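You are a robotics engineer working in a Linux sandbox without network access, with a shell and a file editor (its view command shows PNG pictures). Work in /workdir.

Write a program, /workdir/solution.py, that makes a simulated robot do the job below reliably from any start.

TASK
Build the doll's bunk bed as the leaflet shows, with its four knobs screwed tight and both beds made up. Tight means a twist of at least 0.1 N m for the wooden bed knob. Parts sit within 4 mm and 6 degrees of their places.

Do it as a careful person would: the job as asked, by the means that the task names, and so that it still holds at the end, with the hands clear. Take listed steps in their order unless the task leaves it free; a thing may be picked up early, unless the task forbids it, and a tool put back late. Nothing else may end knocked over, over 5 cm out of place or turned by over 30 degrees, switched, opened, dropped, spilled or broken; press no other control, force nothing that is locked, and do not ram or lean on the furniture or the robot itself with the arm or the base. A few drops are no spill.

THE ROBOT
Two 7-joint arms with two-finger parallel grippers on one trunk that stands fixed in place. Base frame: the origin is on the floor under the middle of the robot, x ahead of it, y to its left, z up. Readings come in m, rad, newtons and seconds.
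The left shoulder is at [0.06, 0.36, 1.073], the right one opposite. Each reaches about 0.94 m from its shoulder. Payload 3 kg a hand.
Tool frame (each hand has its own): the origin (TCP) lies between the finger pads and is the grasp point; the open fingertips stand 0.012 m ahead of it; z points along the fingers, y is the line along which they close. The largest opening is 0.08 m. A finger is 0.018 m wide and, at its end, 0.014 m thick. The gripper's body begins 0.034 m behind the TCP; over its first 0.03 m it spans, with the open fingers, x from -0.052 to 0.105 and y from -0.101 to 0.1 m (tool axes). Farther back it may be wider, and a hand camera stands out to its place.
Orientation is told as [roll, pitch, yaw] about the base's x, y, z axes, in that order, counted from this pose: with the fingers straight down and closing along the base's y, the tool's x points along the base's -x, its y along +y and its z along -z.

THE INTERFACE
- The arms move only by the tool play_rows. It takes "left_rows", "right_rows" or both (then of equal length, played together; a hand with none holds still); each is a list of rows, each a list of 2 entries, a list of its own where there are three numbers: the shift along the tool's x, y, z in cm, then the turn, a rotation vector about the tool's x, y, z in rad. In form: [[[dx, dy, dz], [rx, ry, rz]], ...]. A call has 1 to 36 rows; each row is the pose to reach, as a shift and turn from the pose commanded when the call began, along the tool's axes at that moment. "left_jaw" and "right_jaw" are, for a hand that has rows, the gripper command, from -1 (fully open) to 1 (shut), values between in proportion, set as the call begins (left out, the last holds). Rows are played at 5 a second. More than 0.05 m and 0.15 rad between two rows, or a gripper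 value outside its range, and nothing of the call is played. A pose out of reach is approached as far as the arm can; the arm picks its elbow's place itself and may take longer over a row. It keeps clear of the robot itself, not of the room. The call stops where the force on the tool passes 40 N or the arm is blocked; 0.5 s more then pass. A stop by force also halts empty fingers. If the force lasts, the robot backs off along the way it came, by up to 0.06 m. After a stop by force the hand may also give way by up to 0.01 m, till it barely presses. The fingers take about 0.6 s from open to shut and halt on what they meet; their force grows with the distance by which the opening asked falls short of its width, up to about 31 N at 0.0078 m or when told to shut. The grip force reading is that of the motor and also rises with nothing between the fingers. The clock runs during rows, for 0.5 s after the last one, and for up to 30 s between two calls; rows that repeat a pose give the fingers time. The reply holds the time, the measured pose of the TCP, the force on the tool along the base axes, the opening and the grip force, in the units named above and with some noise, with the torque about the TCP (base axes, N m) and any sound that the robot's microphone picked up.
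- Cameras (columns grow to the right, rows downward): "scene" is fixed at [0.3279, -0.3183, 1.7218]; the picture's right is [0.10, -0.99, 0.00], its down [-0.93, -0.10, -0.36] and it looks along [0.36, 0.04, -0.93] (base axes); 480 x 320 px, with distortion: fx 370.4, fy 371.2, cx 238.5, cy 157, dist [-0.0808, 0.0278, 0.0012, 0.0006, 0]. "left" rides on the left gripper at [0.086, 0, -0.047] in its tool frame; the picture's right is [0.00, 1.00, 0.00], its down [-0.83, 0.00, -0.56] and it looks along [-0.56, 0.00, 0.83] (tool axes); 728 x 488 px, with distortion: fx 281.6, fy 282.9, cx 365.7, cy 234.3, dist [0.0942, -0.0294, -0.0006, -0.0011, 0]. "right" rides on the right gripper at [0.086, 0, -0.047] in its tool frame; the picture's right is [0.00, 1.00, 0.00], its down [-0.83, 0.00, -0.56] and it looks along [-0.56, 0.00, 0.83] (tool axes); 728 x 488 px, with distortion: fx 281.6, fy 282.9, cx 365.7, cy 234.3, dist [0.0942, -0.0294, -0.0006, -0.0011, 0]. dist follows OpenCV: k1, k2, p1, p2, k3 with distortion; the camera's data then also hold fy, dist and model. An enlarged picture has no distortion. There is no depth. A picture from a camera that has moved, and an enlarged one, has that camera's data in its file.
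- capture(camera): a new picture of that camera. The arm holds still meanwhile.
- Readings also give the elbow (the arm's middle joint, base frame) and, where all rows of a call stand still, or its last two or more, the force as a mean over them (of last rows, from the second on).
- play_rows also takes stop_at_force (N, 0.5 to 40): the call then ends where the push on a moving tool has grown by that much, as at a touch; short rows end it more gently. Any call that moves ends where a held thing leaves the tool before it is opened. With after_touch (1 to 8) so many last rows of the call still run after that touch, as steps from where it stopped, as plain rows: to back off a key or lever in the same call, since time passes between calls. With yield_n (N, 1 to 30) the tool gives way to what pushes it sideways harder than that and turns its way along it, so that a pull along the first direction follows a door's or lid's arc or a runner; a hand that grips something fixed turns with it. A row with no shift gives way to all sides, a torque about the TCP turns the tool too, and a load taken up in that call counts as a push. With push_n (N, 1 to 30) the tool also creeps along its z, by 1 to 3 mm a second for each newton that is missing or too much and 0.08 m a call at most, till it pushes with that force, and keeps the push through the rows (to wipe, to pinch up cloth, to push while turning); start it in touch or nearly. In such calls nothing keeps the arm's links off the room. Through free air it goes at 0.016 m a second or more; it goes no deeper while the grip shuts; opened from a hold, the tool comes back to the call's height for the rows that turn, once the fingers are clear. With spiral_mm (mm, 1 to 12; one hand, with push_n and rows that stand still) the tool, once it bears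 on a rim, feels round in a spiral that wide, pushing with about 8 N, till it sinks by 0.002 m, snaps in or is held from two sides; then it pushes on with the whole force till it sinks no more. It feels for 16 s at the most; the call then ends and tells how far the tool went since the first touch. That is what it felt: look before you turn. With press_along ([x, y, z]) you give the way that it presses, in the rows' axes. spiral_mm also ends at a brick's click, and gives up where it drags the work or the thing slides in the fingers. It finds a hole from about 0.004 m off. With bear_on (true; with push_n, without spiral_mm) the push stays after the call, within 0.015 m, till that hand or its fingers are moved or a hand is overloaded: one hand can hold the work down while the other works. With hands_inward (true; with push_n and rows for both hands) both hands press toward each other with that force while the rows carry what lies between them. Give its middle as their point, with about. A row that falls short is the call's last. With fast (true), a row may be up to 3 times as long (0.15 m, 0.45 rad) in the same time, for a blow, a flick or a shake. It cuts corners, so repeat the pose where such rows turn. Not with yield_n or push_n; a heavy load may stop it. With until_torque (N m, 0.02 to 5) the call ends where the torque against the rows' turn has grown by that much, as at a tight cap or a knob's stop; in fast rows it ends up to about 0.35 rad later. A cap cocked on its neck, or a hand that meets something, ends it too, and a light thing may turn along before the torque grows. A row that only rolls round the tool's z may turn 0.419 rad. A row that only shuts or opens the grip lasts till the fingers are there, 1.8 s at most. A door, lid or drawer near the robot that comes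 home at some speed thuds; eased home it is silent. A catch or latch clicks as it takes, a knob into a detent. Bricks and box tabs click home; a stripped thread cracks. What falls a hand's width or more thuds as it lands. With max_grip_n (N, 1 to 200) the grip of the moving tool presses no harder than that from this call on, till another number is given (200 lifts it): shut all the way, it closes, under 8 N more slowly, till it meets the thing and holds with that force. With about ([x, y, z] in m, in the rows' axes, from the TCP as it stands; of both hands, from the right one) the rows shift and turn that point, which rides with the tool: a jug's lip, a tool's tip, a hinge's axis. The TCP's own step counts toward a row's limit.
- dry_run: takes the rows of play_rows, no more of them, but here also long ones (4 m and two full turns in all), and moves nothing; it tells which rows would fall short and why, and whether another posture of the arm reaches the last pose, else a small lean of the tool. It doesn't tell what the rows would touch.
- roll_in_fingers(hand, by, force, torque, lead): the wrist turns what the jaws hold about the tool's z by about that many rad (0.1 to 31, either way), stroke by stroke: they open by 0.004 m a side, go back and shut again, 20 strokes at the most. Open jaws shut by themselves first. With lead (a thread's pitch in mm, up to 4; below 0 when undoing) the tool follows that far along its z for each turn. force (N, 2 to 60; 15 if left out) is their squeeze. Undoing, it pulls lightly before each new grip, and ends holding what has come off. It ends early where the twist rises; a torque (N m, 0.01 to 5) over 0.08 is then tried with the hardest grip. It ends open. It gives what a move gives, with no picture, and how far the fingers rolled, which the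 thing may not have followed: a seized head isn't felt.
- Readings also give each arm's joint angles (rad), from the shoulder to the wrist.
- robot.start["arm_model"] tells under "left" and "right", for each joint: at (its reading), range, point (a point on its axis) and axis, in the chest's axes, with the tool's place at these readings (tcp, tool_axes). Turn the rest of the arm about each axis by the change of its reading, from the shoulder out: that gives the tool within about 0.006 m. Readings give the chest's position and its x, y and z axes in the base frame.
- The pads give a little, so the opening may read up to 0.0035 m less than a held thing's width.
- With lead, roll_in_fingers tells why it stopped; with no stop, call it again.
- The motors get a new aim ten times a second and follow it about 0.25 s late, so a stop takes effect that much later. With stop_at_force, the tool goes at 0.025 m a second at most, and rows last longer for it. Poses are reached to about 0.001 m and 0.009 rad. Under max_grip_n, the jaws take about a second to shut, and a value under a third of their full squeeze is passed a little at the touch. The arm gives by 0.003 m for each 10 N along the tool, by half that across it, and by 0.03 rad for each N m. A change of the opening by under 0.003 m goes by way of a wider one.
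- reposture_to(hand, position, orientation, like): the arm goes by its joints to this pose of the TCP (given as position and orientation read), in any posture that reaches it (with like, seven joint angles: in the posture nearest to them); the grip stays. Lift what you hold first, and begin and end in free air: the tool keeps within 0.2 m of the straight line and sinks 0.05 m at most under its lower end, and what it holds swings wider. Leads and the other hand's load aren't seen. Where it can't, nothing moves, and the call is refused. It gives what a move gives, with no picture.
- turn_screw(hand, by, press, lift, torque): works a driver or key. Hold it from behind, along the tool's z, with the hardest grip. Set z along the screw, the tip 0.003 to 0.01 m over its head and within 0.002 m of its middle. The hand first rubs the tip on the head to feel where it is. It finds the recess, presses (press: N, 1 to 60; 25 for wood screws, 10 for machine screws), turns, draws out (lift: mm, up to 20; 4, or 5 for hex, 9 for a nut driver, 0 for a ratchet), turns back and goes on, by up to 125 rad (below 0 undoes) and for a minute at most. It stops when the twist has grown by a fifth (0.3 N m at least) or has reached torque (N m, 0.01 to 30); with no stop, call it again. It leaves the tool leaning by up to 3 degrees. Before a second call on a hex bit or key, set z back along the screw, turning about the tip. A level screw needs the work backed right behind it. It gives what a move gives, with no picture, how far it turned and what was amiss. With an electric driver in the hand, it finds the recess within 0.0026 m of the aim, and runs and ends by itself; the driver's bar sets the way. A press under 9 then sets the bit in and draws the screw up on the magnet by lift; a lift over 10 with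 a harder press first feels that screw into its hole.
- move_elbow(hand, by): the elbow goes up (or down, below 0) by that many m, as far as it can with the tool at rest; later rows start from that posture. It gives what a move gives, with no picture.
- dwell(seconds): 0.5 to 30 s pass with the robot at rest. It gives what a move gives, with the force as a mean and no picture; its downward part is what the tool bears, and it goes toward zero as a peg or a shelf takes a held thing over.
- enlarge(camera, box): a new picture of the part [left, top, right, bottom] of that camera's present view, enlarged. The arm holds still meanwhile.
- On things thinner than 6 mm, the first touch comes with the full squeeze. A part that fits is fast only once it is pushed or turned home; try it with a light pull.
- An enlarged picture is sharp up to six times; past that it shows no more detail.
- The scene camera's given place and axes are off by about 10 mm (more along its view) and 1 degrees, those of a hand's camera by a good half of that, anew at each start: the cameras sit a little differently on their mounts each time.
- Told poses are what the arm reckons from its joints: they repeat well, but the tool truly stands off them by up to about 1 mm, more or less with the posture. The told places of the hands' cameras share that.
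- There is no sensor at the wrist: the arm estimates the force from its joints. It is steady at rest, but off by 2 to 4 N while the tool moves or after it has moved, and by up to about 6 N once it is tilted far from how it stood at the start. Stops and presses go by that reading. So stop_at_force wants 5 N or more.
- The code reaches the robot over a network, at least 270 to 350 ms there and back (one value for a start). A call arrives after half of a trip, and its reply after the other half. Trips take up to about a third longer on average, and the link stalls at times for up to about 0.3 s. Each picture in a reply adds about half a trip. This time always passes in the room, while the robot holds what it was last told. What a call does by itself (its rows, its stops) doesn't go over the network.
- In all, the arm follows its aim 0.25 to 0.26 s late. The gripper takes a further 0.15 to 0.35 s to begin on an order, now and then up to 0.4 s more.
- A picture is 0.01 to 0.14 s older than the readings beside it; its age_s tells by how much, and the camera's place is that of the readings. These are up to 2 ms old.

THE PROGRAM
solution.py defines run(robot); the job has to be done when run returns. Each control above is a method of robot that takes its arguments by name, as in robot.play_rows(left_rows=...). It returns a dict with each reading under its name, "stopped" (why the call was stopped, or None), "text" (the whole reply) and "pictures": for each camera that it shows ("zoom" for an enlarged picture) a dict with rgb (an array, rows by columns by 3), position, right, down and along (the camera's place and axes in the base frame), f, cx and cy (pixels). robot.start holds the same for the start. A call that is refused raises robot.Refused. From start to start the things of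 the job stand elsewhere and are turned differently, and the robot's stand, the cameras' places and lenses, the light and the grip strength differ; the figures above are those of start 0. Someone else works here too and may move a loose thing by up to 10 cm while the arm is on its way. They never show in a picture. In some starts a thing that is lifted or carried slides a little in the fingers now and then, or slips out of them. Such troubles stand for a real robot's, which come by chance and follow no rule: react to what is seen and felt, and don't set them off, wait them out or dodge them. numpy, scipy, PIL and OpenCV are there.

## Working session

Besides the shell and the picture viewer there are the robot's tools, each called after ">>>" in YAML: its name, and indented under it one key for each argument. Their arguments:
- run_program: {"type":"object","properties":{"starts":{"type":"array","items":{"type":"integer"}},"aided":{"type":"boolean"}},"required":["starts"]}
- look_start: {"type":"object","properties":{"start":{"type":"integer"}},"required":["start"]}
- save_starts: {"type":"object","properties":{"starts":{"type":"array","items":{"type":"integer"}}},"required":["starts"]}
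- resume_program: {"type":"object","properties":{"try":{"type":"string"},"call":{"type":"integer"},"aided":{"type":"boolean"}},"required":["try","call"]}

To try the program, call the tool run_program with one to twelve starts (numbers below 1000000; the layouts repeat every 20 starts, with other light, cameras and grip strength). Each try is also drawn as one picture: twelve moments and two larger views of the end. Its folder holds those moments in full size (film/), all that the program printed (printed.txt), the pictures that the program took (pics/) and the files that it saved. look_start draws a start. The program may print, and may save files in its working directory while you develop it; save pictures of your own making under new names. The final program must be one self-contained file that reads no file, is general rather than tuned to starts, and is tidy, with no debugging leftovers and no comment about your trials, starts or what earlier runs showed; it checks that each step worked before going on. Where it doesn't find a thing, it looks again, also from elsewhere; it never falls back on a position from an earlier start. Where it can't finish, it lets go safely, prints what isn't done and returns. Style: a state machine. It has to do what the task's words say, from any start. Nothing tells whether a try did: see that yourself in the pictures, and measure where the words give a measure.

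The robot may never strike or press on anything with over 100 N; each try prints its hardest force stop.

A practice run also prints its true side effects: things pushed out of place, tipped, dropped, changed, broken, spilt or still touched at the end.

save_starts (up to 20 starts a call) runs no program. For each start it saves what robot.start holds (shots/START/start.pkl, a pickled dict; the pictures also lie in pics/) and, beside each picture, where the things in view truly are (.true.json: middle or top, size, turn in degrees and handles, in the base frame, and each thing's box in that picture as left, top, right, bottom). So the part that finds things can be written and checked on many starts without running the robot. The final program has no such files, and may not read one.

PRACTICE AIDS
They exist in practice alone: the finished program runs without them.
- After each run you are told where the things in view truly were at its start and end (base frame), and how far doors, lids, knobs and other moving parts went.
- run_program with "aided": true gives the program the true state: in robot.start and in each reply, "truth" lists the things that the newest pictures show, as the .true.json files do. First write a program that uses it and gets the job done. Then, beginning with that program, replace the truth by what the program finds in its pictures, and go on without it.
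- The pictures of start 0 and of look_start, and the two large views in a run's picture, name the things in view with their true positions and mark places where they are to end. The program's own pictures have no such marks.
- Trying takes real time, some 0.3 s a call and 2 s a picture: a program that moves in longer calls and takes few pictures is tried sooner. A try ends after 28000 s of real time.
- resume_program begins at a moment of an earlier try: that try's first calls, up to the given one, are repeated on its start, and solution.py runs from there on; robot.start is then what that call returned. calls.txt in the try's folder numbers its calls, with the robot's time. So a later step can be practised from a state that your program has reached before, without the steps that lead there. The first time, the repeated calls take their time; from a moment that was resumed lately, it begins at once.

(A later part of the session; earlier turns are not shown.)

```bash
cd /workdir && ls src dev && wc -l src/* && cat src/a_models.py
```

```text
dev:
base.py
c0.npy
cal.pkl
e1.py
e10.py
e2.py
e3.py
e4.py
e5.py
e6.py
e7.py
e8.py
e9.py
g1.py
g2.py
g3.py
geo.py
h1.py
h2.py
h3.py
p1.py
p2.py
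q1.py
q2.py
sh.py
t.py
v1.py
v2.py
v3.py
v4.py
v5.py
v6.py
v7.py
v8.py

src:
a_models.py
b_vision.py
c_arms.py
d_job.py
z_dev.py
  297 src/a_models.py
  372 src/b_vision.py
  261 src/c_arms.py
  548 src/d_job.py
  114 src/z_dev.py
 1592 total
"""Builds the doll's bunk bed with a two-armed robot.

Lengths are in mm and poses are 4 x 4 matrices in the robot's base frame, unless said otherwise.
The bed's own x runs from the head end to the foot end, its y from the front to the back.
"""
import itertools
from dataclasses import dataclass

import cv2
import numpy as np
from scipy.optimize import least_squares
from scipy.spatial import ConvexHull
from scipy.spatial.transform import Rotation


# ---------------------------------------------------------------- poses

def shift(x=0.0, y=0.0, z=0.0):
    pose = np.eye(4)
    pose[:3, 3] = x, y, z
    return pose


def turn(x=0.0, y=0.0, z=0.0):
    """The pose that turns by a rotation vector given in degrees."""
    pose = np.eye(4)
    pose[:3, :3] = Rotation.from_rotvec([x, y, z], degrees=True).as_matrix()
    return pose


def nudge(step):
    """The pose for a shift and a rotation vector in degrees, six numbers in all."""
    return shift(*step[:3]) @ turn(*step[3:])


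def inverse(pose):
    return np.linalg.inv(pose)


def place(pose, points):
    return np.asarray(points, float) @ pose[:3, :3].T + pose[:3, 3]


def unit(vectors):
    return vectors / np.maximum(np.linalg.norm(vectors, axis=-1, keepdims=True), 1e-9)


def rotation_vector(pose):
    return Rotation.from_matrix(pose[:3, :3]).as_rotvec(degrees=True)


def difference(a, b):
    """The distance and the angle between two poses."""
    step = inverse(a) @ b
    return np.linalg.norm(step[:3, 3]), np.linalg.norm(rotation_vector(step))


def heading(vector):
    return np.degrees(np.arctan2(vector[1], vector[0]))


def raised(pose, height):
    return shift(z=height) @ pose


def lean(pose):
    """How far a pose's z axis is from the vertical, in degrees."""
    return np.degrees(np.arccos(min(abs(pose[2, 2]), 1.0)))


# ---------------------------------------------------------------- shapes of the parts

GREEN, WHITE, WOOD, HOLE, METAL, CLOTH, BLUE, PURPLE, ROBOT, UNKNOWN = range(10)


class Shape:
    """A convex piece of one colour."""

    def __init__(self, colour, corners):
        hull = ConvexHull(corners)
        self.colour = colour
        self.corners = hull.points[hull.vertices]
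        self.planes = np.unique(hull.equations.round(4), axis=0)
        self.triangles = hull.points[hull.simplices]

    def surface(self, spacing):
        points = []
        for a, b, c in self.triangles:
            a, b, c = min(((a, b, c), (b, c, a), (c, a, b)), key=lambda t: np.linalg.norm(t[1] - t[2]))
            s, t = (np.linspace(0, 1, int(np.linalg.norm(e) / spacing) + 2) for e in (b - a, c - b))
            points.append((a + s[:, None, None] * (b - a + t[None, :, None] * (c - b))).reshape(-1, 3))
        return np.vstack(points)


def box(colour, x, y, z):
    return Shape(colour, list(itertools.product(x, y, z)))


def block(colour, x, y, length, width, z):
    return box(colour, (x - length / 2, x + length / 2), (y - width / 2, y + width / 2), z)


def hole(x, y, width, z):
    return block(HOLE, x, y, width, width, (z - 0.5, z + 0.05))


def turned(colour, profile, x=0.0, y=0.0):
    angles = np.linspace(0, 2 * np.pi, 16, endpoint=False)
    return Shape(colour, [(x + r * np.cos(a), y + r * np.sin(a), z) for r, z in profile for a in angles])


def cushion(colour, size, radius):
    core = np.array(size) / 2 - radius
    bulges = unit(np.array([d for d in itertools.product((0, 1), repeat=3) if any(d)], float))
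    signs = np.array(list(itertools.product((-1, 1), repeat=3)))
    return Shape(colour, (signs[:, None] * (core + radius * bulges)).reshape(-1, 3) + (0, 0, size[2] / 2))


class Model:
    """A rigid set of shapes; its origin is in the middle of its foot."""

    def __init__(self, shapes, twins=()):
        self.shapes = shapes
        self.twins = [np.eye(4), *twins]
        self.colours = np.array([s.colour for s in shapes])
        self.planes = np.vstack([s.planes for s in shapes])
        self.first_plane = np.cumsum([0] + [len(s.planes) for s in shapes[:-1]])
        self.corners = np.vstack([s.corners for s in shapes])
        self.middle = (self.corners.min(0) + self.corners.max(0)) / 2
        self.radius = np.linalg.norm(self.corners - self.middle, axis=1).max()
        self._points = None

    @property
    def points(self):
        """Points spread over the surface, for clearance checks."""
        if self._points is None:
            points = np.vstack([s.surface(3.0) for s in self.shapes])
            self._points = points[np.unique(np.round(points / 2.5), axis=0, return_index=True)[1]]
        return self._points

    def cast(self, origins, rays):
        """For each ray the distance to the first shape that it meets (inf for none) and that shape's number."""
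        slope = rays @ self.planes[:, :3].T
        slope[np.abs(slope) < 1e-9] = 1e-9
        reach = -(origins @ self.planes[:, :3].T + self.planes[:, 3]) / slope
        enter = np.maximum.reduceat(np.where(slope < 0, reach, -np.inf), self.first_plane, axis=1)
        leave = np.minimum.reduceat(np.where(slope > 0, reach, np.inf), self.first_plane, axis=1)
        distance = np.where((enter < leave) & (enter > 0), enter, np.inf)
        return distance.min(1), distance.argmin(1)


CORNERS = [(89, 38), (-89, 38), (89, -38), (-89, -38)]
HALF_TURN = [turn(z=180)]
QUARTER_TURNS = [turn(z=a) for a in (90, 180, 270)]


def frame_shapes(height, rail_z, socket):
    rails = (rail_z, rail_z + 16)
    shapes = [block(WHITE, x, y, 16, 16, (0, height)) for x, y in CORNERS]
    shapes += [hole(x, y, socket, height) for x, y in CORNERS]
    shapes += [block(WHITE, 0, y, 162, 10, rails) for y in (-35, 35)]
    shapes += [block(WHITE, x, 0, 10, 60, rails) for x in (-86, 86)]
    shapes += [block(HOLE, 20.7 * i, 0, 4.2, 60, (rail_z + 4.7, rail_z + 5.05)) for i in range(-3, 4)]
    return shapes + [block(WOOD, 0, 0, 162, 60, (rail_z, rail_z + 5))]


def ladder_shapes():
    shapes = [block(WHITE, 0, -5, 24, 5, (top - 5, top)) for top in range(27, 128, 25)]
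    for x in (-15, 15):
        shapes += [block(WHITE, x, -5, 6, 6, (0, 131)), block(WHITE, x, 0, 6, 16, (131, 137)),
                   turned(WOOD, [(2, 123), (2, 131)], x, 5)]
    return shapes


def guard_rail_shapes():
    shapes = [block(WHITE, 0, 0, 86, 7, (26, 37))]
    for x in (-35, 35):
        shapes += [block(WHITE, x, 0, 8, 7, (10, 26)), turned(WOOD, [(2, 0), (2, 10)], x)]
    return shapes


class Thing:
    """A model at a pose."""

    def __init__(self, model, pose, kind=None):
        self.model, self.pose, self.kind = model, pose, kind
        self.holder = None

    @property
    def corners(self):
        return place(self.pose, self.model.corners)


def merged(things, origin):
    """One model of several things, as they stand relative to a pose."""
    return Model([Shape(shape.colour, place(inverse(origin) @ thing.pose, shape.corners))
                  for thing in things for shape in thing.model.shapes])


@dataclass(eq=False)
class Kind:
    """A kind of part, and how it is handled."""
    name: str
    model: Model
    grips: list                     # (point, closing axis, width), the best first
    slack: tuple = (20, 12)         # by how much the fingers stand wider than that: to take it, to let it go
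    squeeze: float = 200            # N
    holder: Model = None            # the fixed block that it stands in at first ...
    in_holder: float = 0            # ... and how high
    lookalike: np.ndarray = None    # a half turn that only details tell apart
    tilts: tuple = ((0, 0),)        # the turns about x and y with which it can lie on a level

    @property
    def rests(self):
        """Its poses when it lies on a level, with its middle over the origin."""
        turns = [turn(*tilt) for tilt in self.tilts]
        return [shift(*-place(pose, self.model.middle)[:2], -place(pose, self.model.corners)[:, 2].min()) @ pose
                for pose in turns]


X, Y, Z = np.eye(3)
PILLOW_GRIPS = [((0, 0, 15), Y, 44), ((0, 0, 15), X, 28)]

BOARD = Kind("board", Model([block(GREEN, 0, 0, 760, 320, (-9, 0))]), [])
BOARD_HALF = BOARD.model.corners.max(0)[:2]
LOWER_FRAME = Kind("lower frame", Model(frame_shapes(40, 16, 8.6), HALF_TURN), [])
UPPER_FRAME = Kind("upper frame", Model(frame_shapes(16, 0, 8) + [hole(x, -35, 5, 16) for x in (-59, 11, 38, 68)]),
                   [((x, y, 17.5), Y, 10) for y in (-35, 35) for x in (0, -12, 12, -24, 24)],
                   slack=(16, 14), lookalike=turn(z=180))
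MATTRESS = Kind("mattress", Model([cushion(CLOTH, (158, 56, 22), 3.5)], HALF_TURN),
                [((x, 0, 18), Y, 56) for x in (0, -20, 20)], slack=(22, 12), squeeze=10)
BLUE_PILLOW = Kind("blue pillow", Model([cushion(BLUE, (28, 44, 16), 5)], HALF_TURN), PILLOW_GRIPS, squeeze=6)
PURPLE_PILLOW = Kind("purple pillow", Model([cushion(PURPLE, (28, 44, 16), 5)], HALF_TURN), PILLOW_GRIPS, squeeze=6)
POST = Kind("post", Model([block(WOOD, 0, 0, 8, 8, (0, 15)), block(WHITE, 0, 0, 14, 14, (15, 90)),
                           turned(METAL, [(3, 90), (3, 112), (1.5, 114)])], QUARTER_TURNS),
            [((0, 0, z), axis, 14) for z in (85, 70, 55) for axis in (X, Y)],
            holder=Model([block(WOOD, 0, 0, 24, 24, (0, 17))]), in_holder=2, tilts=((0, 90),))
KNOB = Kind("knob", Model([turned(WOOD, [(11.1, 0), (11.2, 13), (10.4, 16), (8, 18.8), (4, 20.4)])],
                          [turn(z=a) for a in range(20, 360, 20)]),
            [((0, 0, 14), turn(z=a)[:3, 0], 22) for a in range(0, 180, 30)], slack=(18, 10),
            tilts=((0, 0), (0, 90)))
LADDER = Kind("ladder", Model(ladder_shapes()), [((x, -9, 139), X, 6) for x in (-15, 15)], slack=(9, 8),
              holder=Model([block(WOOD, 0, -5, 48, 17, (0, 27))]), lookalike=shift(y=-10) @ turn(z=180),
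              tilts=((90, 0), (-85.6, 0)))
GUARD_RAIL = Kind("guard rail", Model(guard_rail_shapes(), HALF_TURN), [((0, 0, 37), Y, 7)], slack=(16, 9),
                  holder=Model([block(WOOD, 0, 0, 90, 16, (0, 12))]), in_holder=2, tilts=((90, 0),))


@dataclass(eq=False)
class Step:
    """One step of the leaflet: a part goes to a place on a frame, and slides into it by depth."""
    kind: Kind
    base: Kind
    place: np.ndarray
    depth: float = 0
    pegged: bool = False
    stand_off: float = 0    # how far behind its place it is first held, so that the camera sees past it


LEAFLET = [
    Step(MATTRESS, LOWER_FRAME, shift(0, 0, 21), 11, stand_off=-45),
    Step(BLUE_PILLOW, LOWER_FRAME, shift(-58, 0, 43)),
    *[Step(POST, LOWER_FRAME, shift(x, y, 25), 15, True) for x, y in CORNERS],
    Step(UPPER_FRAME, LOWER_FRAME, shift(0, 0, 115), 24, True, stand_off=45),
    *[Step(KNOB, UPPER_FRAME, shift(x, y, 23), 1) for x, y in sorted(CORNERS)],
    Step(MATTRESS, UPPER_FRAME, shift(0, 0, 5), 11, stand_off=-45),
    Step(PURPLE_PILLOW, UPPER_FRAME, shift(-58, 0, 27)),
    Step(LADDER, UPPER_FRAME, shift(53, -40, -115), 8, True, stand_off=-35),
    Step(GUARD_RAIL, UPPER_FRAME, shift(-24, -35, 6), 10, True),
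]


# ---------------------------------------------------------------- shape of a hand, in its tool frame

def finger_shapes(opening):
    shapes = []
    for side in (-1, 1):
        tip, knuckle, root = ([(x, side * (opening / 2 + y), z) for x in (-half, half) for y in span]
                              for half, span, z in ((9, (0, 14), 11), (10, (0, 18), -10), (11, (3, 30), -36)))
        shapes += [Shape(ROBOT, tip + knuckle), Shape(ROBOT, knuckle + root)]
    return shapes


PALM = Shape(ROBOT, [(x, y, z) for half, z in ((22, -32), (36, -48), (36, -110))
                     for x in (-half, half) for y in (-104, 104)])
HAND_BODY = Model([PALM, box(ROBOT, (-56, 80), (-22, 22), (-100, -54)), box(ROBOT, (74, 114), (-24, 24), (-80, -36)),
                   turned(ROBOT, [(92, -108), (92, -140), (55, -250)])])
FINGER_POINTS = np.vstack([shape.surface(2.5) for shape in finger_shapes(0)[2:]])
BODY_POINTS = np.vstack([shape.surface(9.0) for shape in HAND_BODY.shapes])
# the forearm's end, with its x towards the elbow and its z along the tool
WRIST_POINTS = Shape(ROBOT, [(88 + x + 60 * np.cos(a), y, 60 * np.sin(a) - 207) for x in (-20, 20) for y in (-60, 135)
                             for a in np.radians(range(0, 360, 30))]).surface(12.0)


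def hand_points(opening):
    finger = FINGER_POINTS + (0, opening / 2, 0)
    return np.vstack([finger, finger * (1, -1, 1), BODY_POINTS])
```

```bash
cd /workdir && cat src/b_vision.py
```

```text
# ---------------------------------------------------------------- colours

# log(red / green) and log(blue / green) of the board, white paint, bare wood and the two pillows
CHROMAS = np.array([(-0.35, -0.24), (0.04, -0.07), (0.22, -0.37), (-0.36, 0.40), (0.19, 0.21)], np.float32)
# how far each of those five speaks for each colour of a shape
SHOWS_AS = np.zeros((UNKNOWN + 1, 5), np.float32)
SHOWS_AS[[GREEN, WHITE, WOOD, BLUE, PURPLE], range(5)] = 1
SHOWS_AS[[BLUE, PURPLE], WHITE] = 0.3
SHOWS_AS[METAL] = 0.3, 1, 0.3, 0.3, 0.3
SHOWS_AS[CLOTH] = 0, 1, 0.4, 1, 0.7
SHOWS_AS[[HOLE, ROBOT, UNKNOWN]] = 1


def chroma(rgb):
    return np.log((rgb[..., ::2] + 3) / (rgb[..., 1:2] + 3))


def colour_odds(rgb):
    """For each pixel the likelihood of the five chromas; dark pixels are less certain."""
    spread = 0.09 ** 2 + (3.5 / (rgb.mean(-1, keepdims=True) + 3)) ** 2
    odds = np.exp(-((chroma(rgb)[..., None, :] - CHROMAS) ** 2).sum(-1) / (2 * spread))
    return odds / (odds.sum(-1, keepdims=True) + 0.01)


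def white_balance(rgb):
    """The gains that give the board its own colour, or None where too little of it shows."""
    pixels = rgb[::4, ::4].reshape(-1, 3)
    cast = chroma(pixels[pixels[:, 1] > 40]) - CHROMAS[GREEN]
    green = np.linalg.norm(cast, axis=1) < 0.18
    if green.sum() < 0.03 * len(pixels):
        return None
    red, blue = np.exp(-np.median(cast[green], axis=0))
    return np.array([red, 1, blue], np.float32)


# ---------------------------------------------------------------- pictures

class View:
    """A picture without distortion or colour cast, the camera's pose, and what of the robot stands in it."""

    def __init__(self, picture, correction=np.eye(4), gains=1.0, screens=()):
        rgb = np.ascontiguousarray(picture["rgb"])
        lens = np.array([[picture["f"], 0, picture["cx"]], [0, picture.get("fy", picture["f"]), picture["cy"]],
                         [0, 0, 1]], float)
        self.raw_lens = lens, np.array(picture.get("dist", np.zeros(5)), float)
        if "dist" in picture:
            lens = cv2.getOptimalNewCameraMatrix(*self.raw_lens, rgb.shape[1::-1], 0)[0]
            rgb = cv2.undistort(rgb, *self.raw_lens, None, lens)
        self.focus, self.centre = lens.diagonal()[:2], lens[:2, 2]
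        rgb = cv2.GaussianBlur(rgb.astype(np.float32), (0, 0), 0.7)
        own_gains = white_balance(rgb)
        self.gains = gains if own_gains is None else own_gains
        self.rgb = rgb * self.gains
        self.size = np.array(rgb.shape[1::-1])
        self.told = shift(*(1000 * np.array(picture["position"])))
        axes = np.column_stack([picture["right"], picture["down"], picture["along"]])
        self.told[:3, :3] = Rotation.from_matrix(axes).as_matrix()
        self.pose = self.told @ correction
        self.screens = list(screens)
        self._odds = None

    @property
    def odds(self):
        if self._odds is None:
            self._odds = colour_odds(self.rgb)
        return self._odds

    def project(self, points):
        """The pixels of points, and their depths."""
        local = place(inverse(self.pose), points)
        return local[..., :2] / np.maximum(local[..., 2:], 1e-3) * self.focus + self.centre, local[..., 2]

    def raw_pixels(self, points):
        """The pixels of points in the picture as it came."""
        rays = self.rays(self.project(points)[0].clip(0, self.size)) @ self.pose[:3, :3]
        return cv2.projectPoints(rays, np.zeros(3), np.zeros(3), *self.raw_lens)[0].reshape(-1, 2)

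    def rays(self, pixels):
        local = np.column_stack([(pixels - self.centre) / self.focus, np.ones(len(pixels))])
        return unit(local @ self.pose[:3, :3].T)

    def holds(self, pixels, margin=3):
        return ((pixels > margin) & (pixels < self.size - 1 - margin)).all(-1)

    def first_hits(self, pixels, things):
        """What the pixels should show: the distance, the thing's number (-1 for none) and the colour."""
        eye, rays = self.pose[:3, 3], self.rays(pixels)
        distance = np.full(len(rays), np.inf)
        owner, colour = np.full(len(rays), -1), np.full(len(rays), UNKNOWN)
        for number, thing in enumerate([*things, *self.screens]):
            towards = place(thing.pose, thing.model.middle) - eye
            near = np.flatnonzero(np.linalg.norm(np.cross(rays, towards), axis=1) < thing.model.radius)
            if len(near):
                reach, shape = thing.model.cast(place(inverse(thing.pose), eye), rays[near] @ thing.pose[:3, :3])
                first = reach < distance[near]
                near = near[first]
                distance[near], owner[near], colour[near] = reach[first], number, thing.model.colours[shape[first]]
        return distance, owner, colour

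    def free_of(self, things):
        """A mask of the pixels that none of these things, nor the robot, covers."""
        mask = np.ones(self.size[::-1], np.float32)
        for thing in [*things, *self.screens]:
            for shape in thing.model.shapes:
                pixels, depth = self.project(place(thing.pose, shape.corners))
                if depth.min() > 1:
                    cv2.fillConvexPoly(mask, cv2.convexHull(pixels.clip(-2e4, 2e4).astype(np.int32)), 0)
        return mask


def resample(image, pixels):
    return cv2.remap(image, pixels.clip(-9, 9999).astype(np.float32), None, cv2.INTER_LINEAR)


# ---------------------------------------------------------------- fitting a model to the edges in a picture

def outline(view, scene, things, spacing=5.0):
    """Points on the borders of things that should show as a change of colour.

    Returns the points, their outward normals in the picture, and the colours inside and outside.
    """
    samples = []
    for thing in things:
        for shape in thing.model.shapes:
            corners = place(thing.pose, shape.corners)
            pixels, depth = view.project(corners)
            if depth.min() < 15:
                continue
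            start = cv2.convexHull(pixels.astype(np.float32), returnPoints=False).ravel()
            end = np.roll(start, -1)
            lengths = np.linalg.norm(pixels[end] - pixels[start], axis=1)
            along = np.arange(spacing / 2, lengths.sum(), spacing)
            side = np.searchsorted(np.cumsum(lengths), along)
            a, b = start[side], end[side]
            share = 1 - (np.cumsum(lengths)[side] - along) / lengths[side]
            share = share / depth[b] / ((1 - share) / depth[a] + share / depth[b])
            normals = unit(pixels[b] - pixels[a])[:, ::-1] * (1, -1)
            samples.append(np.column_stack([corners[a] + share[:, None] * (corners[b] - corners[a]), normals,
                                            np.tile((shape.colour, scene.index(thing)), (len(a), 1))]))
    samples = np.vstack(samples) if samples else np.zeros((0, 7))
    samples = samples[view.holds(view.project(samples[:, :3])[0], 5)]
    points, normals, (colour, owner) = samples[:, :3], samples[:, 3:5], samples[:, 5:].T.astype(int)
    pixels = view.project(points)[0]
    _, inner_owner, inner = view.first_hits(pixels - 1.2 * normals, scene)
    _, _, outer = view.first_hits(pixels + 1.2 * normals, scene)
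    keep = (inner_owner == owner) & (inner == colour) & (outer != colour) & (outer != ROBOT) & (outer != HOLE)
    return points[keep], normals[keep], inner[keep], outer[keep]


def match_edges(view, points, normals, inner, outer, reach):
    """Seeks the likeliest edge within reach of each outline point.

    Returns its offset in pixels, the trust in it, and whether the colours at the point speak against an edge there.
    """
    pixels, depth = view.project(points)
    spread = np.clip(reach * view.focus[0] / depth, 1.5, 24)[:, None]
    steps = np.arange(-int(2 * spread.max()) - 5, int(2 * spread.max()) + 6)
    line = pixels[:, None] + steps[None, :, None] * normals[:, None]
    sideways = normals[:, None, ::-1] * (1.5, -1.5)
    rgb = sum(resample(view.rgb, line + k * sideways) for k in (-1, 0, 1)) / 3
    odds = colour_odds(rgb)
    like_inner, like_outer = (np.einsum("nsk,nk->ns", odds, SHOWS_AS[c]) for c in (inner, outer))
    like_outer = np.where((outer == UNKNOWN)[:, None], 1 - 0.6 * like_inner, like_outer)
    light = rgb.mean(-1)

    def at(values, offset):
        return values[:, 4 + offset:len(steps) - 4 + offset]

    def side(values, sign):
        return (at(values, 2 * sign) + at(values, 3 * sign)) / 2

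    before, jump, after = (np.linalg.norm(at(rgb, k + 1) - at(rgb, k - 1), axis=-1) for k in (-1, 0, 1))
    agrees = np.where((inner == HOLE)[:, None], side(light, -1) < 0.85 * side(light, 1), side(like_inner, -1))
    trust = agrees * side(like_outer, 1) * jump / (jump + 3 + 0.04 * at(light, 0))
    denied = np.minimum(agrees, side(like_outer, 1))[:, len(steps) // 2 - 4] < 0.1
    trust *= (jump >= before) & (jump > after) & at(view.holds(line), 0)
    best = (trust * np.exp(-0.5 * (steps[4:-4] / spread) ** 2)).argmax(1)
    before, jump, after, trust = (v[np.arange(len(best)), best] for v in (before, jump, after, trust))
    offset = steps[4:-4][best] + np.clip((after - before) / (2 * (2 * jump - before - after) + 1e-6), -0.5, 0.5)
    return offset, trust, denied


ON_A_LEVEL = (20, 20, 0, 0, 0, 10)
ANYWHERE = (20, 20, 20, 10, 10, 10)


def fit(views, scene, things, freedom=ON_A_LEVEL, reach=3.0, pivot=None):
    """Moves things, as one body, onto their edges in the views.

    freedom is how far they may be off, along and about the pivot's axes (mm and degrees; by default the base's
    axes at the first thing). Returns the share of the expected outline that was found, a half if none is in view.
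    """
    scene = scene + [thing for thing in things if thing not in scene]
    pivot = shift(*things[0].pose[:3, 3]) if pivot is None else pivot
    held_at = [inverse(pivot) @ thing.pose for thing in things]
    freedom, step, support = np.array(freedom, float), np.zeros(6), 0.5
    for reach in np.geomspace(reach, 0.4, 5):
        moved, rows = pivot @ nudge(step), []
        for view in views:
            points, normals, inner, outer = outline(view, scene, things)
            if len(points) < 5:
                continue
            offset, trust, denied = match_edges(view, points, normals, inner, outer, reach)
            pixels, depth = view.project(points)
            across = np.column_stack([normals, -(normals * (pixels - view.centre) / view.focus).sum(1)])
            pixel_size = depth / view.focus[0] / np.linalg.norm(across, axis=1)
            across = unit(across) @ view.pose[:3, :3].T
            lever = np.radians(np.cross(points - moved[:3, 3], across))
            rows.append(np.column_stack([across @ pivot[:3, :3], lever @ pivot[:3, :3], offset * pixel_size,
                                         trust, np.hypot(0.5 * pixel_size, 0.2), denied]))
        if not rows:
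            break
        rows = np.vstack(rows)
        slopes, (gap, trust, noise, denied) = rows[:, :6] * freedom, rows[:, 6:].T
        change = np.zeros(6)
        for tolerance in np.geomspace(reach, reach / 4, 4):
            weight = trust / (3 * noise) ** 2 / (1 + ((gap - slopes @ change) / (tolerance + noise)) ** 2) ** 2
            change = np.linalg.solve(slopes.T @ (weight[:, None] * slopes) + np.eye(6),
                                     slopes.T @ (weight * gap) - step / np.maximum(freedom, 1e-9))
        step = step + change * freedom
        found = (trust > 0.2) & (np.abs(gap - slopes @ change) < 3 * noise)
        support = (np.where(found, 1, 0.6 * (1 - denied)).sum() + 2) / (len(gap) + 4)
        for thing, local in zip(things, held_at):
            thing.pose = pivot @ nudge(step) @ local
    return support


# ---------------------------------------------------------------- searching for a model

CELL = 2.0
FRINGE = 60


class Plan:
    """The views as seen from above, level by level, over a rectangle about a level pose."""

    def __init__(self, views, pose, half_size, known=()):
        self.views, self.pose = views, pose
        cells = [int(half / CELL) + FRINGE for half in half_size]
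        self.grid = np.stack(np.meshgrid(*(CELL * np.arange(-n, n + 1) for n in cells)), -1)
        self.masks = [view.free_of(known) for view in views]
        self.layers = {}

    def layer(self, height, colour, absent):
        """How well the views agree that this colour is, or that it is not, at each place of a level."""
        key = height, colour
        if key not in self.layers:
            points = place(self.pose, np.dstack([self.grid, np.full(self.grid.shape[:2], height)]))
            likes, seen = [], []
            for view, mask in zip(self.views, self.masks):
                pixels = view.project(points)[0]
                seen.append(resample(mask, pixels))
                likes.append(resample(view.odds @ SHOWS_AS[colour], pixels))
            likes, seen = np.array(likes), np.array(seen)
            present = ((likes * seen).sum(0) + 0.004) / (seen.sum(0) + 0.01)
            self.layers[key] = present, np.maximum((1 - likes) * seen, 0.5 * (1 - seen)).max(0)
        return self.layers[key][absent]


def template(model, rest):
    """Groups of points that should, and that should not, show a colour where the model rests like this."""
    def from_above(points):
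        origins = place(inverse(rest), np.column_stack([points[:, :2], np.full(len(points), 500)]))
        distance, shape = model.cast(origins, np.tile(-rest[2, :3], (len(points), 1)))
        return 500 - distance, np.where(np.isfinite(distance), model.colours[shape], UNKNOWN)

    def few(points, count):
        return points[np.random.default_rng(0).permutation(len(points))[:count]]

    groups = []
    for colour in sorted(set(model.colours) - {HOLE, METAL}):
        inside = [s.surface(4.0) + 1.5 * unit(s.corners.mean(0) - s.surface(4.0)) for s in model.shapes
                  if s.colour == colour]
        inside = few(place(rest, np.vstack(inside)), 4000)
        inside = inside[np.unique(np.round(inside / 4), axis=0, return_index=True)[1]]
        inside = inside[from_above(inside)[1] == colour]
        if len(inside) < 20:
            continue
        groups.append((few(inside, 70), colour, False))
        around = inside + 7 * np.column_stack([unit(np.random.default_rng(1).normal(size=(len(inside), 2))),
                                               np.zeros(len(inside))])
        beside = [from_above(around + (x, y, 0))[1] != colour for x in (-2, 2) for y in (-2, 2)]
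        groups.append((few(around[np.all(beside, axis=0)], 50), colour, True))
    return groups


def search(plan, model, rest=np.eye(4), headings=(0, 360), count=4):
    """The best few poses of a model on the plan, as (score, pose)."""
    groups = template(model, rest)
    extent = max(np.linalg.norm(points[:, :2], axis=1).max() for points, _, _ in groups)
    grid = plan.grid[FRINGE:-FRINGE, FRINGE:-FRINGE]
    rows, columns = grid.shape[:2]
    best, best_heading = np.zeros((rows, columns), np.float32), np.zeros((rows, columns))
    for angle in np.arange(*headings, np.degrees(4.0 / extent)):
        score = np.ones((rows, columns), np.float32)
        for points, colour, absent in groups:
            total = np.zeros((rows, columns), np.float32)
            for x, y, z in place(turn(z=angle), points):
                i, j = FRINGE + round(y / CELL), FRINGE + round(x / CELL)
                total += plan.layer(5 * round(z / 5), colour, absent)[i:i + rows, j:j + columns]
            score *= total / len(points)
        best_heading[score > best] = angle
        best = np.maximum(best, score)
    found = []
    for _ in range(count):
        i, j = np.unravel_index(best.argmax(), best.shape)
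        found.append((float(best[i, j]) ** (2 / len(groups)),
                      plan.pose @ shift(*grid[i, j]) @ turn(z=best_heading[i, j]) @ rest))
        cv2.circle(best, (int(j), int(i)), int(np.clip(extent, 14, 24) / CELL), 0, -1)
    return found


def best_match(views, scene, model, plan, rest=np.eye(4), headings=(0, 360), freedom=ON_A_LEVEL):
    """The pose on the plan at which both colours and edges fit a model best, as (quality, support, pose)."""
    matches = []
    for score, pose in search(plan, model, rest, headings):
        thing = Thing(model, pose)
        support = fit(views, scene, [thing], freedom, reach=4)
        matches.append((score * support, support, thing.pose))
    return max(matches, key=lambda match: match[0])


def search_board(views):
    """The rough pose of the green board, its x along its length and its y away from the robot; and a score."""
    cell = 15.0
    grid = np.stack(np.meshgrid(np.arange(0, 1300, cell), np.arange(-1000, 1000, cell)), -1)
    offsets = np.stack(np.meshgrid(*[np.arange(-35, 36) * cell] * 2), -1)
    kernels = []
    for angle in range(-90, 90, 5):
        beyond = (np.abs(offsets @ turn(z=angle)[:2, :2]) - BOARD_HALF).max(-1)
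        kernels.append((angle, (beyond < 0).astype(np.float32), ((beyond > 15) & (beyond < 100)).astype(np.float32)))
    best = (-np.inf, None)
    for height in range(500, 1000, 15):
        points = np.dstack([grid, np.full(grid.shape[:2], height)])
        green, seen = 0, 0
        for view in views:
            pixels = view.project(points)[0]
            green = green + resample(view.odds[..., GREEN] * (view.rgb[..., 1] > 25), pixels)
            seen = seen + view.holds(pixels).astype(np.float32)
        for angle, inside, around in kernels:
            score = (cv2.filter2D(green - 0.1 * seen, -1, inside, borderType=cv2.BORDER_CONSTANT)
                     - 2 * cv2.filter2D(green, -1, around, borderType=cv2.BORDER_CONSTANT)) / inside.sum()
            i, j = np.unravel_index(score.argmax(), score.shape)
            if score[i, j] > best[0]:
                best = score[i, j], shift(*grid[i, j], height) @ turn(z=angle)
    score, pose = best
    return score, pose if pose[:2, 1] @ pose[:2, 3] > 0 else pose @ turn(z=180)


def calibrate(sightings, frame_pose):
    """The camera's true place on its mount, and the pose of the lower frame that it saw.

    Each sighting is a view and the pose that the frame seemed to have in it.
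    """
    marks = np.array([(x, y, z) for x, y in CORNERS for z in (20, 40)], float)
    seen = [place(inverse(view.pose) @ pose, marks) for view, pose in sightings]

    def unpack(x):
        return nudge(x[:6]), frame_pose @ shift(*x[6:9]) @ turn(z=x[9])

    def misfit(x):
        correction, pose = unpack(x)
        errors = [x[:6] / (8, 8, 8, 0.8, 0.8, 0.8) / 4]
        for (view, _), there in zip(sightings, seen):
            here = place(inverse(view.told @ correction) @ pose, marks)
            errors.append(200 * (unit(here) - unit(there)).ravel())
        return np.concatenate(errors)

    result = least_squares(misfit, np.zeros(10), loss="soft_l1")
    return *unpack(result.x), np.sqrt(np.mean(result.fun[6:] ** 2))
```

```bash
cd /workdir && cat src/c_arms.py
```

```text
# ---------------------------------------------------------------- the arms

DOWN = turn(y=180)
CAMERA_AT, CAMERA_PITCH = np.array([86.0, 0, -47]), 34.2
WRIST_RANGE = 150
REACH = 708
PITCHES = range(-66, 67, 6)
THREAD_PITCH = 1.0


class Trouble(Exception):
    """A step did not work out."""


def tool_pose(position, yaw, pitch=0.0):
    """At yaw 0 the camera is on the -x side of the fingers; a pitch above 0 raises that side."""
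    return shift(*position) @ turn(z=yaw) @ turn(y=pitch) @ DOWN


def looking_at(target, distance, yaw, slope):
    """The tool pose whose camera looks at target from a distance, heading yaw and down by slope."""
    pose = tool_pose((0, 0, 0), yaw, slope - 90 + CAMERA_PITCH)
    camera = place(turn(z=yaw) @ turn(y=slope), (-distance, 0, 0)) + target
    return shift(*(camera - place(pose, CAMERA_AT))) @ pose


class Arm:
    def __init__(self, robot, side, readings):
        self.robot, self.side, self.readings = robot, side, readings
        first_joint = readings["arm_model"][side]["point"][0]
        self.shoulder = 1000 * (np.array(readings["chest position"]) + first_joint @ np.array(readings["chest axes"]))
        self.outward = 1 if side == "left" else -1
        self.correction, self.gains = np.eye(4), 1.0

    @property
    def pose(self):
        pose = shift(*(1000 * np.array(self.readings[self.side + "_position"])))
        pose[:3, :3] = Rotation.from_euler("xyz", self.readings[self.side + "_orientation"]).as_matrix()
        return pose @ DOWN

    @property
    def opening(self):
        return 1000 * self.readings[self.side + "_gripper_width"]

    def call(self, control, **arguments):
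        try:
            reply = getattr(self.robot, control)(**arguments)
        except self.robot.Refused as refusal:
            raise Trouble(f"{control} was refused: {refusal}") from refusal
        if self.side + "_position" in reply:
            self.readings.update(reply)
        return reply

    # -- where the tool can go

    def attitude(self, pose):
        """The tool's lean as a level rotation vector, its yaw, and the wrist's turn from the middle of its range."""
        axis = np.cross(-Z, pose[:3, 2])
        leaning = unit(axis) * np.degrees(np.arctan2(np.linalg.norm(axis), -pose[2, 2]))
        middle = heading(pose[:3, 3] - self.shoulder) - 45 * self.outward
        wrist = (heading(-(turn(*-leaning) @ pose)[:3, 0]) - middle + 180) % 360 - 180
        return leaning, middle + wrist, wrist

    def upright(self, position, wrist):
        """The pose with the fingers straight down and the wrist at a given turn."""
        return tool_pose(position, heading(position - self.shoulder) - 45 * self.outward + wrist)

    def reaches(self, pose):
        flange = place(pose, (0, 0, -207)) - self.shoulder
        along = flange @ pose[:3, 2]
        stretch = np.hypot(np.sqrt(flange @ flange - along ** 2) - 88, along)
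        return 230 < stretch < REACH and abs(self.attitude(pose)[2]) <= WRIST_RANGE + 1

    def clearance(self, relief, pose, points, wide=False):
        """How far the wrist and these points of the tool are above the relief."""
        towards = heading(place(inverse(pose), self.shoulder))
        return relief.gap(pose, np.vstack([points, place(turn(z=towards), WRIST_POINTS)]), wide)

    def path(self, start, goal, stride=40.0):
        """Poses from start to goal that turn the wrist the way it can go."""
        a, b = (np.r_[pose[:3, 3], leaning, yaw] for pose in (start, goal) for leaning, yaw, _ in [self.attitude(pose)])
        swing = np.linalg.norm(b[3:6] - a[3:6]) + abs(b[6] - a[6])
        count = int(max(np.linalg.norm(b[:3] - a[:3]) / stride, swing / 8)) + 1
        return [nudge(c[:6]) @ turn(z=c[6]) @ DOWN for c in np.linspace(a, b, count + 1)[1:]]

    # -- moving

    def play(self, rows, opening=None, **options):
        """Plays rows of shifts (mm) and turns (degrees) in the tool's axes; returns why they stopped, if they did."""
        options[self.side + "_rows"] = [[[v / 10 for v in row[:3]], np.radians(row[3:]).tolist()]
                                        for row in np.array(rows, float).tolist()]
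        if opening is not None:
            options[self.side + "_jaw"] = float(np.clip(1 - opening / 40, -1, 1))
        return self.call("play_rows", **options)["stopped"]

    def follow(self, poses, **options):
        while poses:
            rows = []
            for pose in poses[:36]:
                step = inverse(self.pose) @ pose
                rows.append([*step[:3, 3], *rotation_vector(step)])
                if np.linalg.norm(rows[-1][3:]) > 150:
                    break
            stopped = self.play(rows, **options)
            if stopped:
                return stopped
            poses = poses[len(rows):]
            if poses:
                poses = self.path(self.pose, poses[0]) + poses[1:]
        return None

    def move(self, *waypoints, stride=40.0, **options):
        """Goes through free air."""
        poses, start = [], self.pose
        for goal in waypoints:
            if max(difference(start, goal)) > 1 or goal is waypoints[-1]:
                poses += poses[-1:] + self.path(start, goal, stride)
                start = goal
        stopped = self.follow(poses, **options)
        if not stopped and max(difference(self.pose, waypoints[-1])) > 3:
            stopped = self.follow(self.path(self.pose, waypoints[-1], stride))
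        distance, angle = difference(self.pose, waypoints[-1])
        if stopped or distance > 5 or angle > 4:
            raise Trouble(f"the {self.side} hand did not arrive: {stopped or 'it fell short'}")

    def feel_to(self, goal, force=6.0):
        """Goes slowly, and returns whether it met something."""
        return bool(self.follow(self.path(self.pose, goal, 4.0), stop_at_force=force))

    def press(self, force, rows=3, **options):
        return self.play(np.zeros((rows, 6)), push_n=force, press_along=(-self.pose[2, :3]).tolist(), **options)

    def set_fingers(self, opening, **options):
        self.play(np.zeros((1, 6)), opening, **options)

    def roll(self, angle, sink=0.0, stride=23.5, wait=0, lift=0.0, **options):
        """Waits some rows for the fingers, then lifts, and rolls about the tool's z (clockwise from above)."""
        shares = np.linspace(0, 1, int(abs(angle) / stride) + 2)[1:]
        rows = np.outer(shares, (0, 0, sink, 0, 0, angle)) - (0, 0, lift, 0, 0, 0)
        return self.play(np.vstack([np.zeros((wait, 6)), rows]), **options)

    # -- looking

    def look(self):
        return self.view(self.call("capture", camera=self.side)["pictures"][self.side])

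    def zoom(self, wide, points):
        """An enlarged picture of the part of a wide one where these points lie."""
        pixels = wide.raw_pixels(points).clip(0, wide.size)
        size = np.clip((np.ptp(pixels, axis=0) / wide.size).max() * 1.1, 1 / 5, 0.8) * wide.size
        corner = ((pixels.min(0) + pixels.max(0) - size) / 2).clip(0, wide.size - size)
        box = [int(v) for v in (*corner, *(corner + size))]
        return self.view(self.call("enlarge", camera=self.side, box=box)["pictures"]["zoom"])

    def view(self, picture):
        view = View(picture, self.correction, self.gains, [Thing(Model(finger_shapes(self.opening)), self.pose)])
        self.gains = view.gains
        return view


class Relief:
    """The heights of things above the board, cell by cell; the leaflet leans behind its far edge."""

    HALF = np.array([700, 500])

    def __init__(self, board, things):
        self.frame = inverse(board.pose)
        behind = np.arange(2 * self.HALF[1]) - self.HALF[1] - BOARD_HALF[1] - 10
        self.heights = np.tile(np.clip(behind * 4.0, -9, 260)[:, None], 2 * self.HALF[0]).astype(np.float32)
        solids = [place(self.frame @ thing.pose, shape.corners) for thing in [board, *things]
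                  for shape in thing.model.shapes]
        leaflet = self.heights.copy()
        for corners in sorted(solids, key=lambda c: c[:, 2].max()):
            rim = cv2.convexHull(np.round(corners[:, :2] + self.HALF).astype(np.int32))
            cv2.fillConvexPoly(self.heights, rim, float(corners[:, 2].max()))
        self.wide = np.maximum(cv2.dilate(self.heights - np.maximum(leaflet, 0), np.ones((25, 25))), leaflet)

    def gap(self, pose, points, wide=False):
        """How far points at a pose are above what is under them, or with wide, under and near them."""
        local = place(self.frame @ pose, points)
        x, y = (np.round(local[:, :2]).astype(int) + self.HALF).clip(0, 2 * self.HALF - 1).T
        return (local[:, 2] - (self.wide if wide else self.heights)[y, x]).min()

    def free_places(self, count):
        """The places on the board that have the most room about them."""
        room = cv2.distanceTransform((self.heights < 1).astype(np.uint8), cv2.DIST_L2, 3)
        y, x = np.indices(room.shape) - self.HALF[::-1, None, None]
        room = np.minimum(room, 2 * np.minimum(BOARD_HALF[0] - np.abs(x), BOARD_HALF[1] - np.abs(y)))
        for _ in range(count):
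            i = np.unravel_index(room.argmax(), room.shape)
            yield room[i], inverse(self.frame) @ shift(x[i], y[i])
            room[np.hypot(x - x[i], y - y[i]) < 70] = 0


@dataclass
class Move:
    """How a part gets from where it is to a goal in one grip."""
    hold: np.ndarray        # the tool's pose in the part's frame
    point: np.ndarray       # the point of the part that lies between the pads
    width: float
    twin: np.ndarray        # the one of its like orientations that it ends in


def plan_move(arm, part, goal, others, board, upright=False):
    """The least awkward grip that the arm can take and can bring to the goal, or None."""
    kind = part.kind
    options = []
    for rank, (point, axis, width) in enumerate(kind.grips):
        closing = part.pose[:3, :3] @ axis
        if abs(closing[2]) > 0.3:
            continue
        for yaw, pitch in itertools.product(heading(closing) + np.array([-90, 90]), [0] if upright else PITCHES):
            pick = tool_pose(place(part.pose, point), yaw, pitch)
            if not (arm.reaches(pick) and arm.reaches(raised(pick, 70))):
                continue
            hold = inverse(part.pose) @ pick
            for twin in kind.model.twins:
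                put = goal @ twin @ hold
                if put[2, 2] > -0.38 or abs(put[2, 1]) > 0.3 or upright and lean(put) > 3:
                    continue
                wrists = np.array([arm.attitude(pose)[2] for pose in (pick, put)])
                cost = (pitch ** 2 + lean(put) ** 2) / 300 + 0.2 * rank + (wrists[0] / 130) ** 4
                if upright:
                    cost += abs(wrists[1] - WRIST_RANGE) / 5 + abs(wrists[0] - wrists[1]) / 100
                else:
                    cost += (wrists[1] / 130) ** 4 + difference(part.pose, goal @ twin)[1] / 30
                options.append((cost, Move(hold, np.array(point, float), width, twin)))
    here, there = Relief(board, [*others, part]), Relief(board, [*others, Thing(kind.model, goal)])
    for _, move in sorted(options, key=lambda option: option[0]):
        taking, leaving = (hand_points(move.width + slack) for slack in kind.slack)
        pick, put = part.pose @ move.hold, goal @ move.twin @ move.hold
        if not (arm.reaches(put) and arm.reaches(raised(put, 50))):
            continue
        up_there = (put[:3, :3] @ pick[2, :3])[2]
        for lift in range(0, 12, 1):
            higher = inverse(part.pose) @ raised(pick, lift)
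            x, _, z = place(inverse(higher), move.point)
            if abs(x) > 8 or z > 8 or lift and up_there < 0 and arm.clearance(there, put, leaving) < 0.5:
                break
            if (arm.clearance(here, part.pose @ higher, taking) > 0.5
                    and arm.clearance(there, goal @ move.twin @ higher, leaving) > 0.5):
                move.hold = higher
                return move
    return None


def plan_detour(arm, part, goal, others, board, upright):
    """A place on the board to set a part down at, from which one grip brings it to the goal; and the move there."""
    kind = part.kind
    for room, spot in Relief(board, others).free_places(6):
        for rest, angle in itertools.product(kind.rests, range(0, 360, 45)):
            aside = Thing(kind.model, spot @ turn(z=angle) @ rest, kind)
            if np.linalg.norm((aside.corners - spot[:3, 3])[:, :2], axis=1).max() + 5 > room:
                continue
            if plan_move(arm, aside, goal, others, board, upright):
                move = plan_move(arm, part, aside.pose, others, board)
                if move:
                    return aside.pose, move
    return None, None
```

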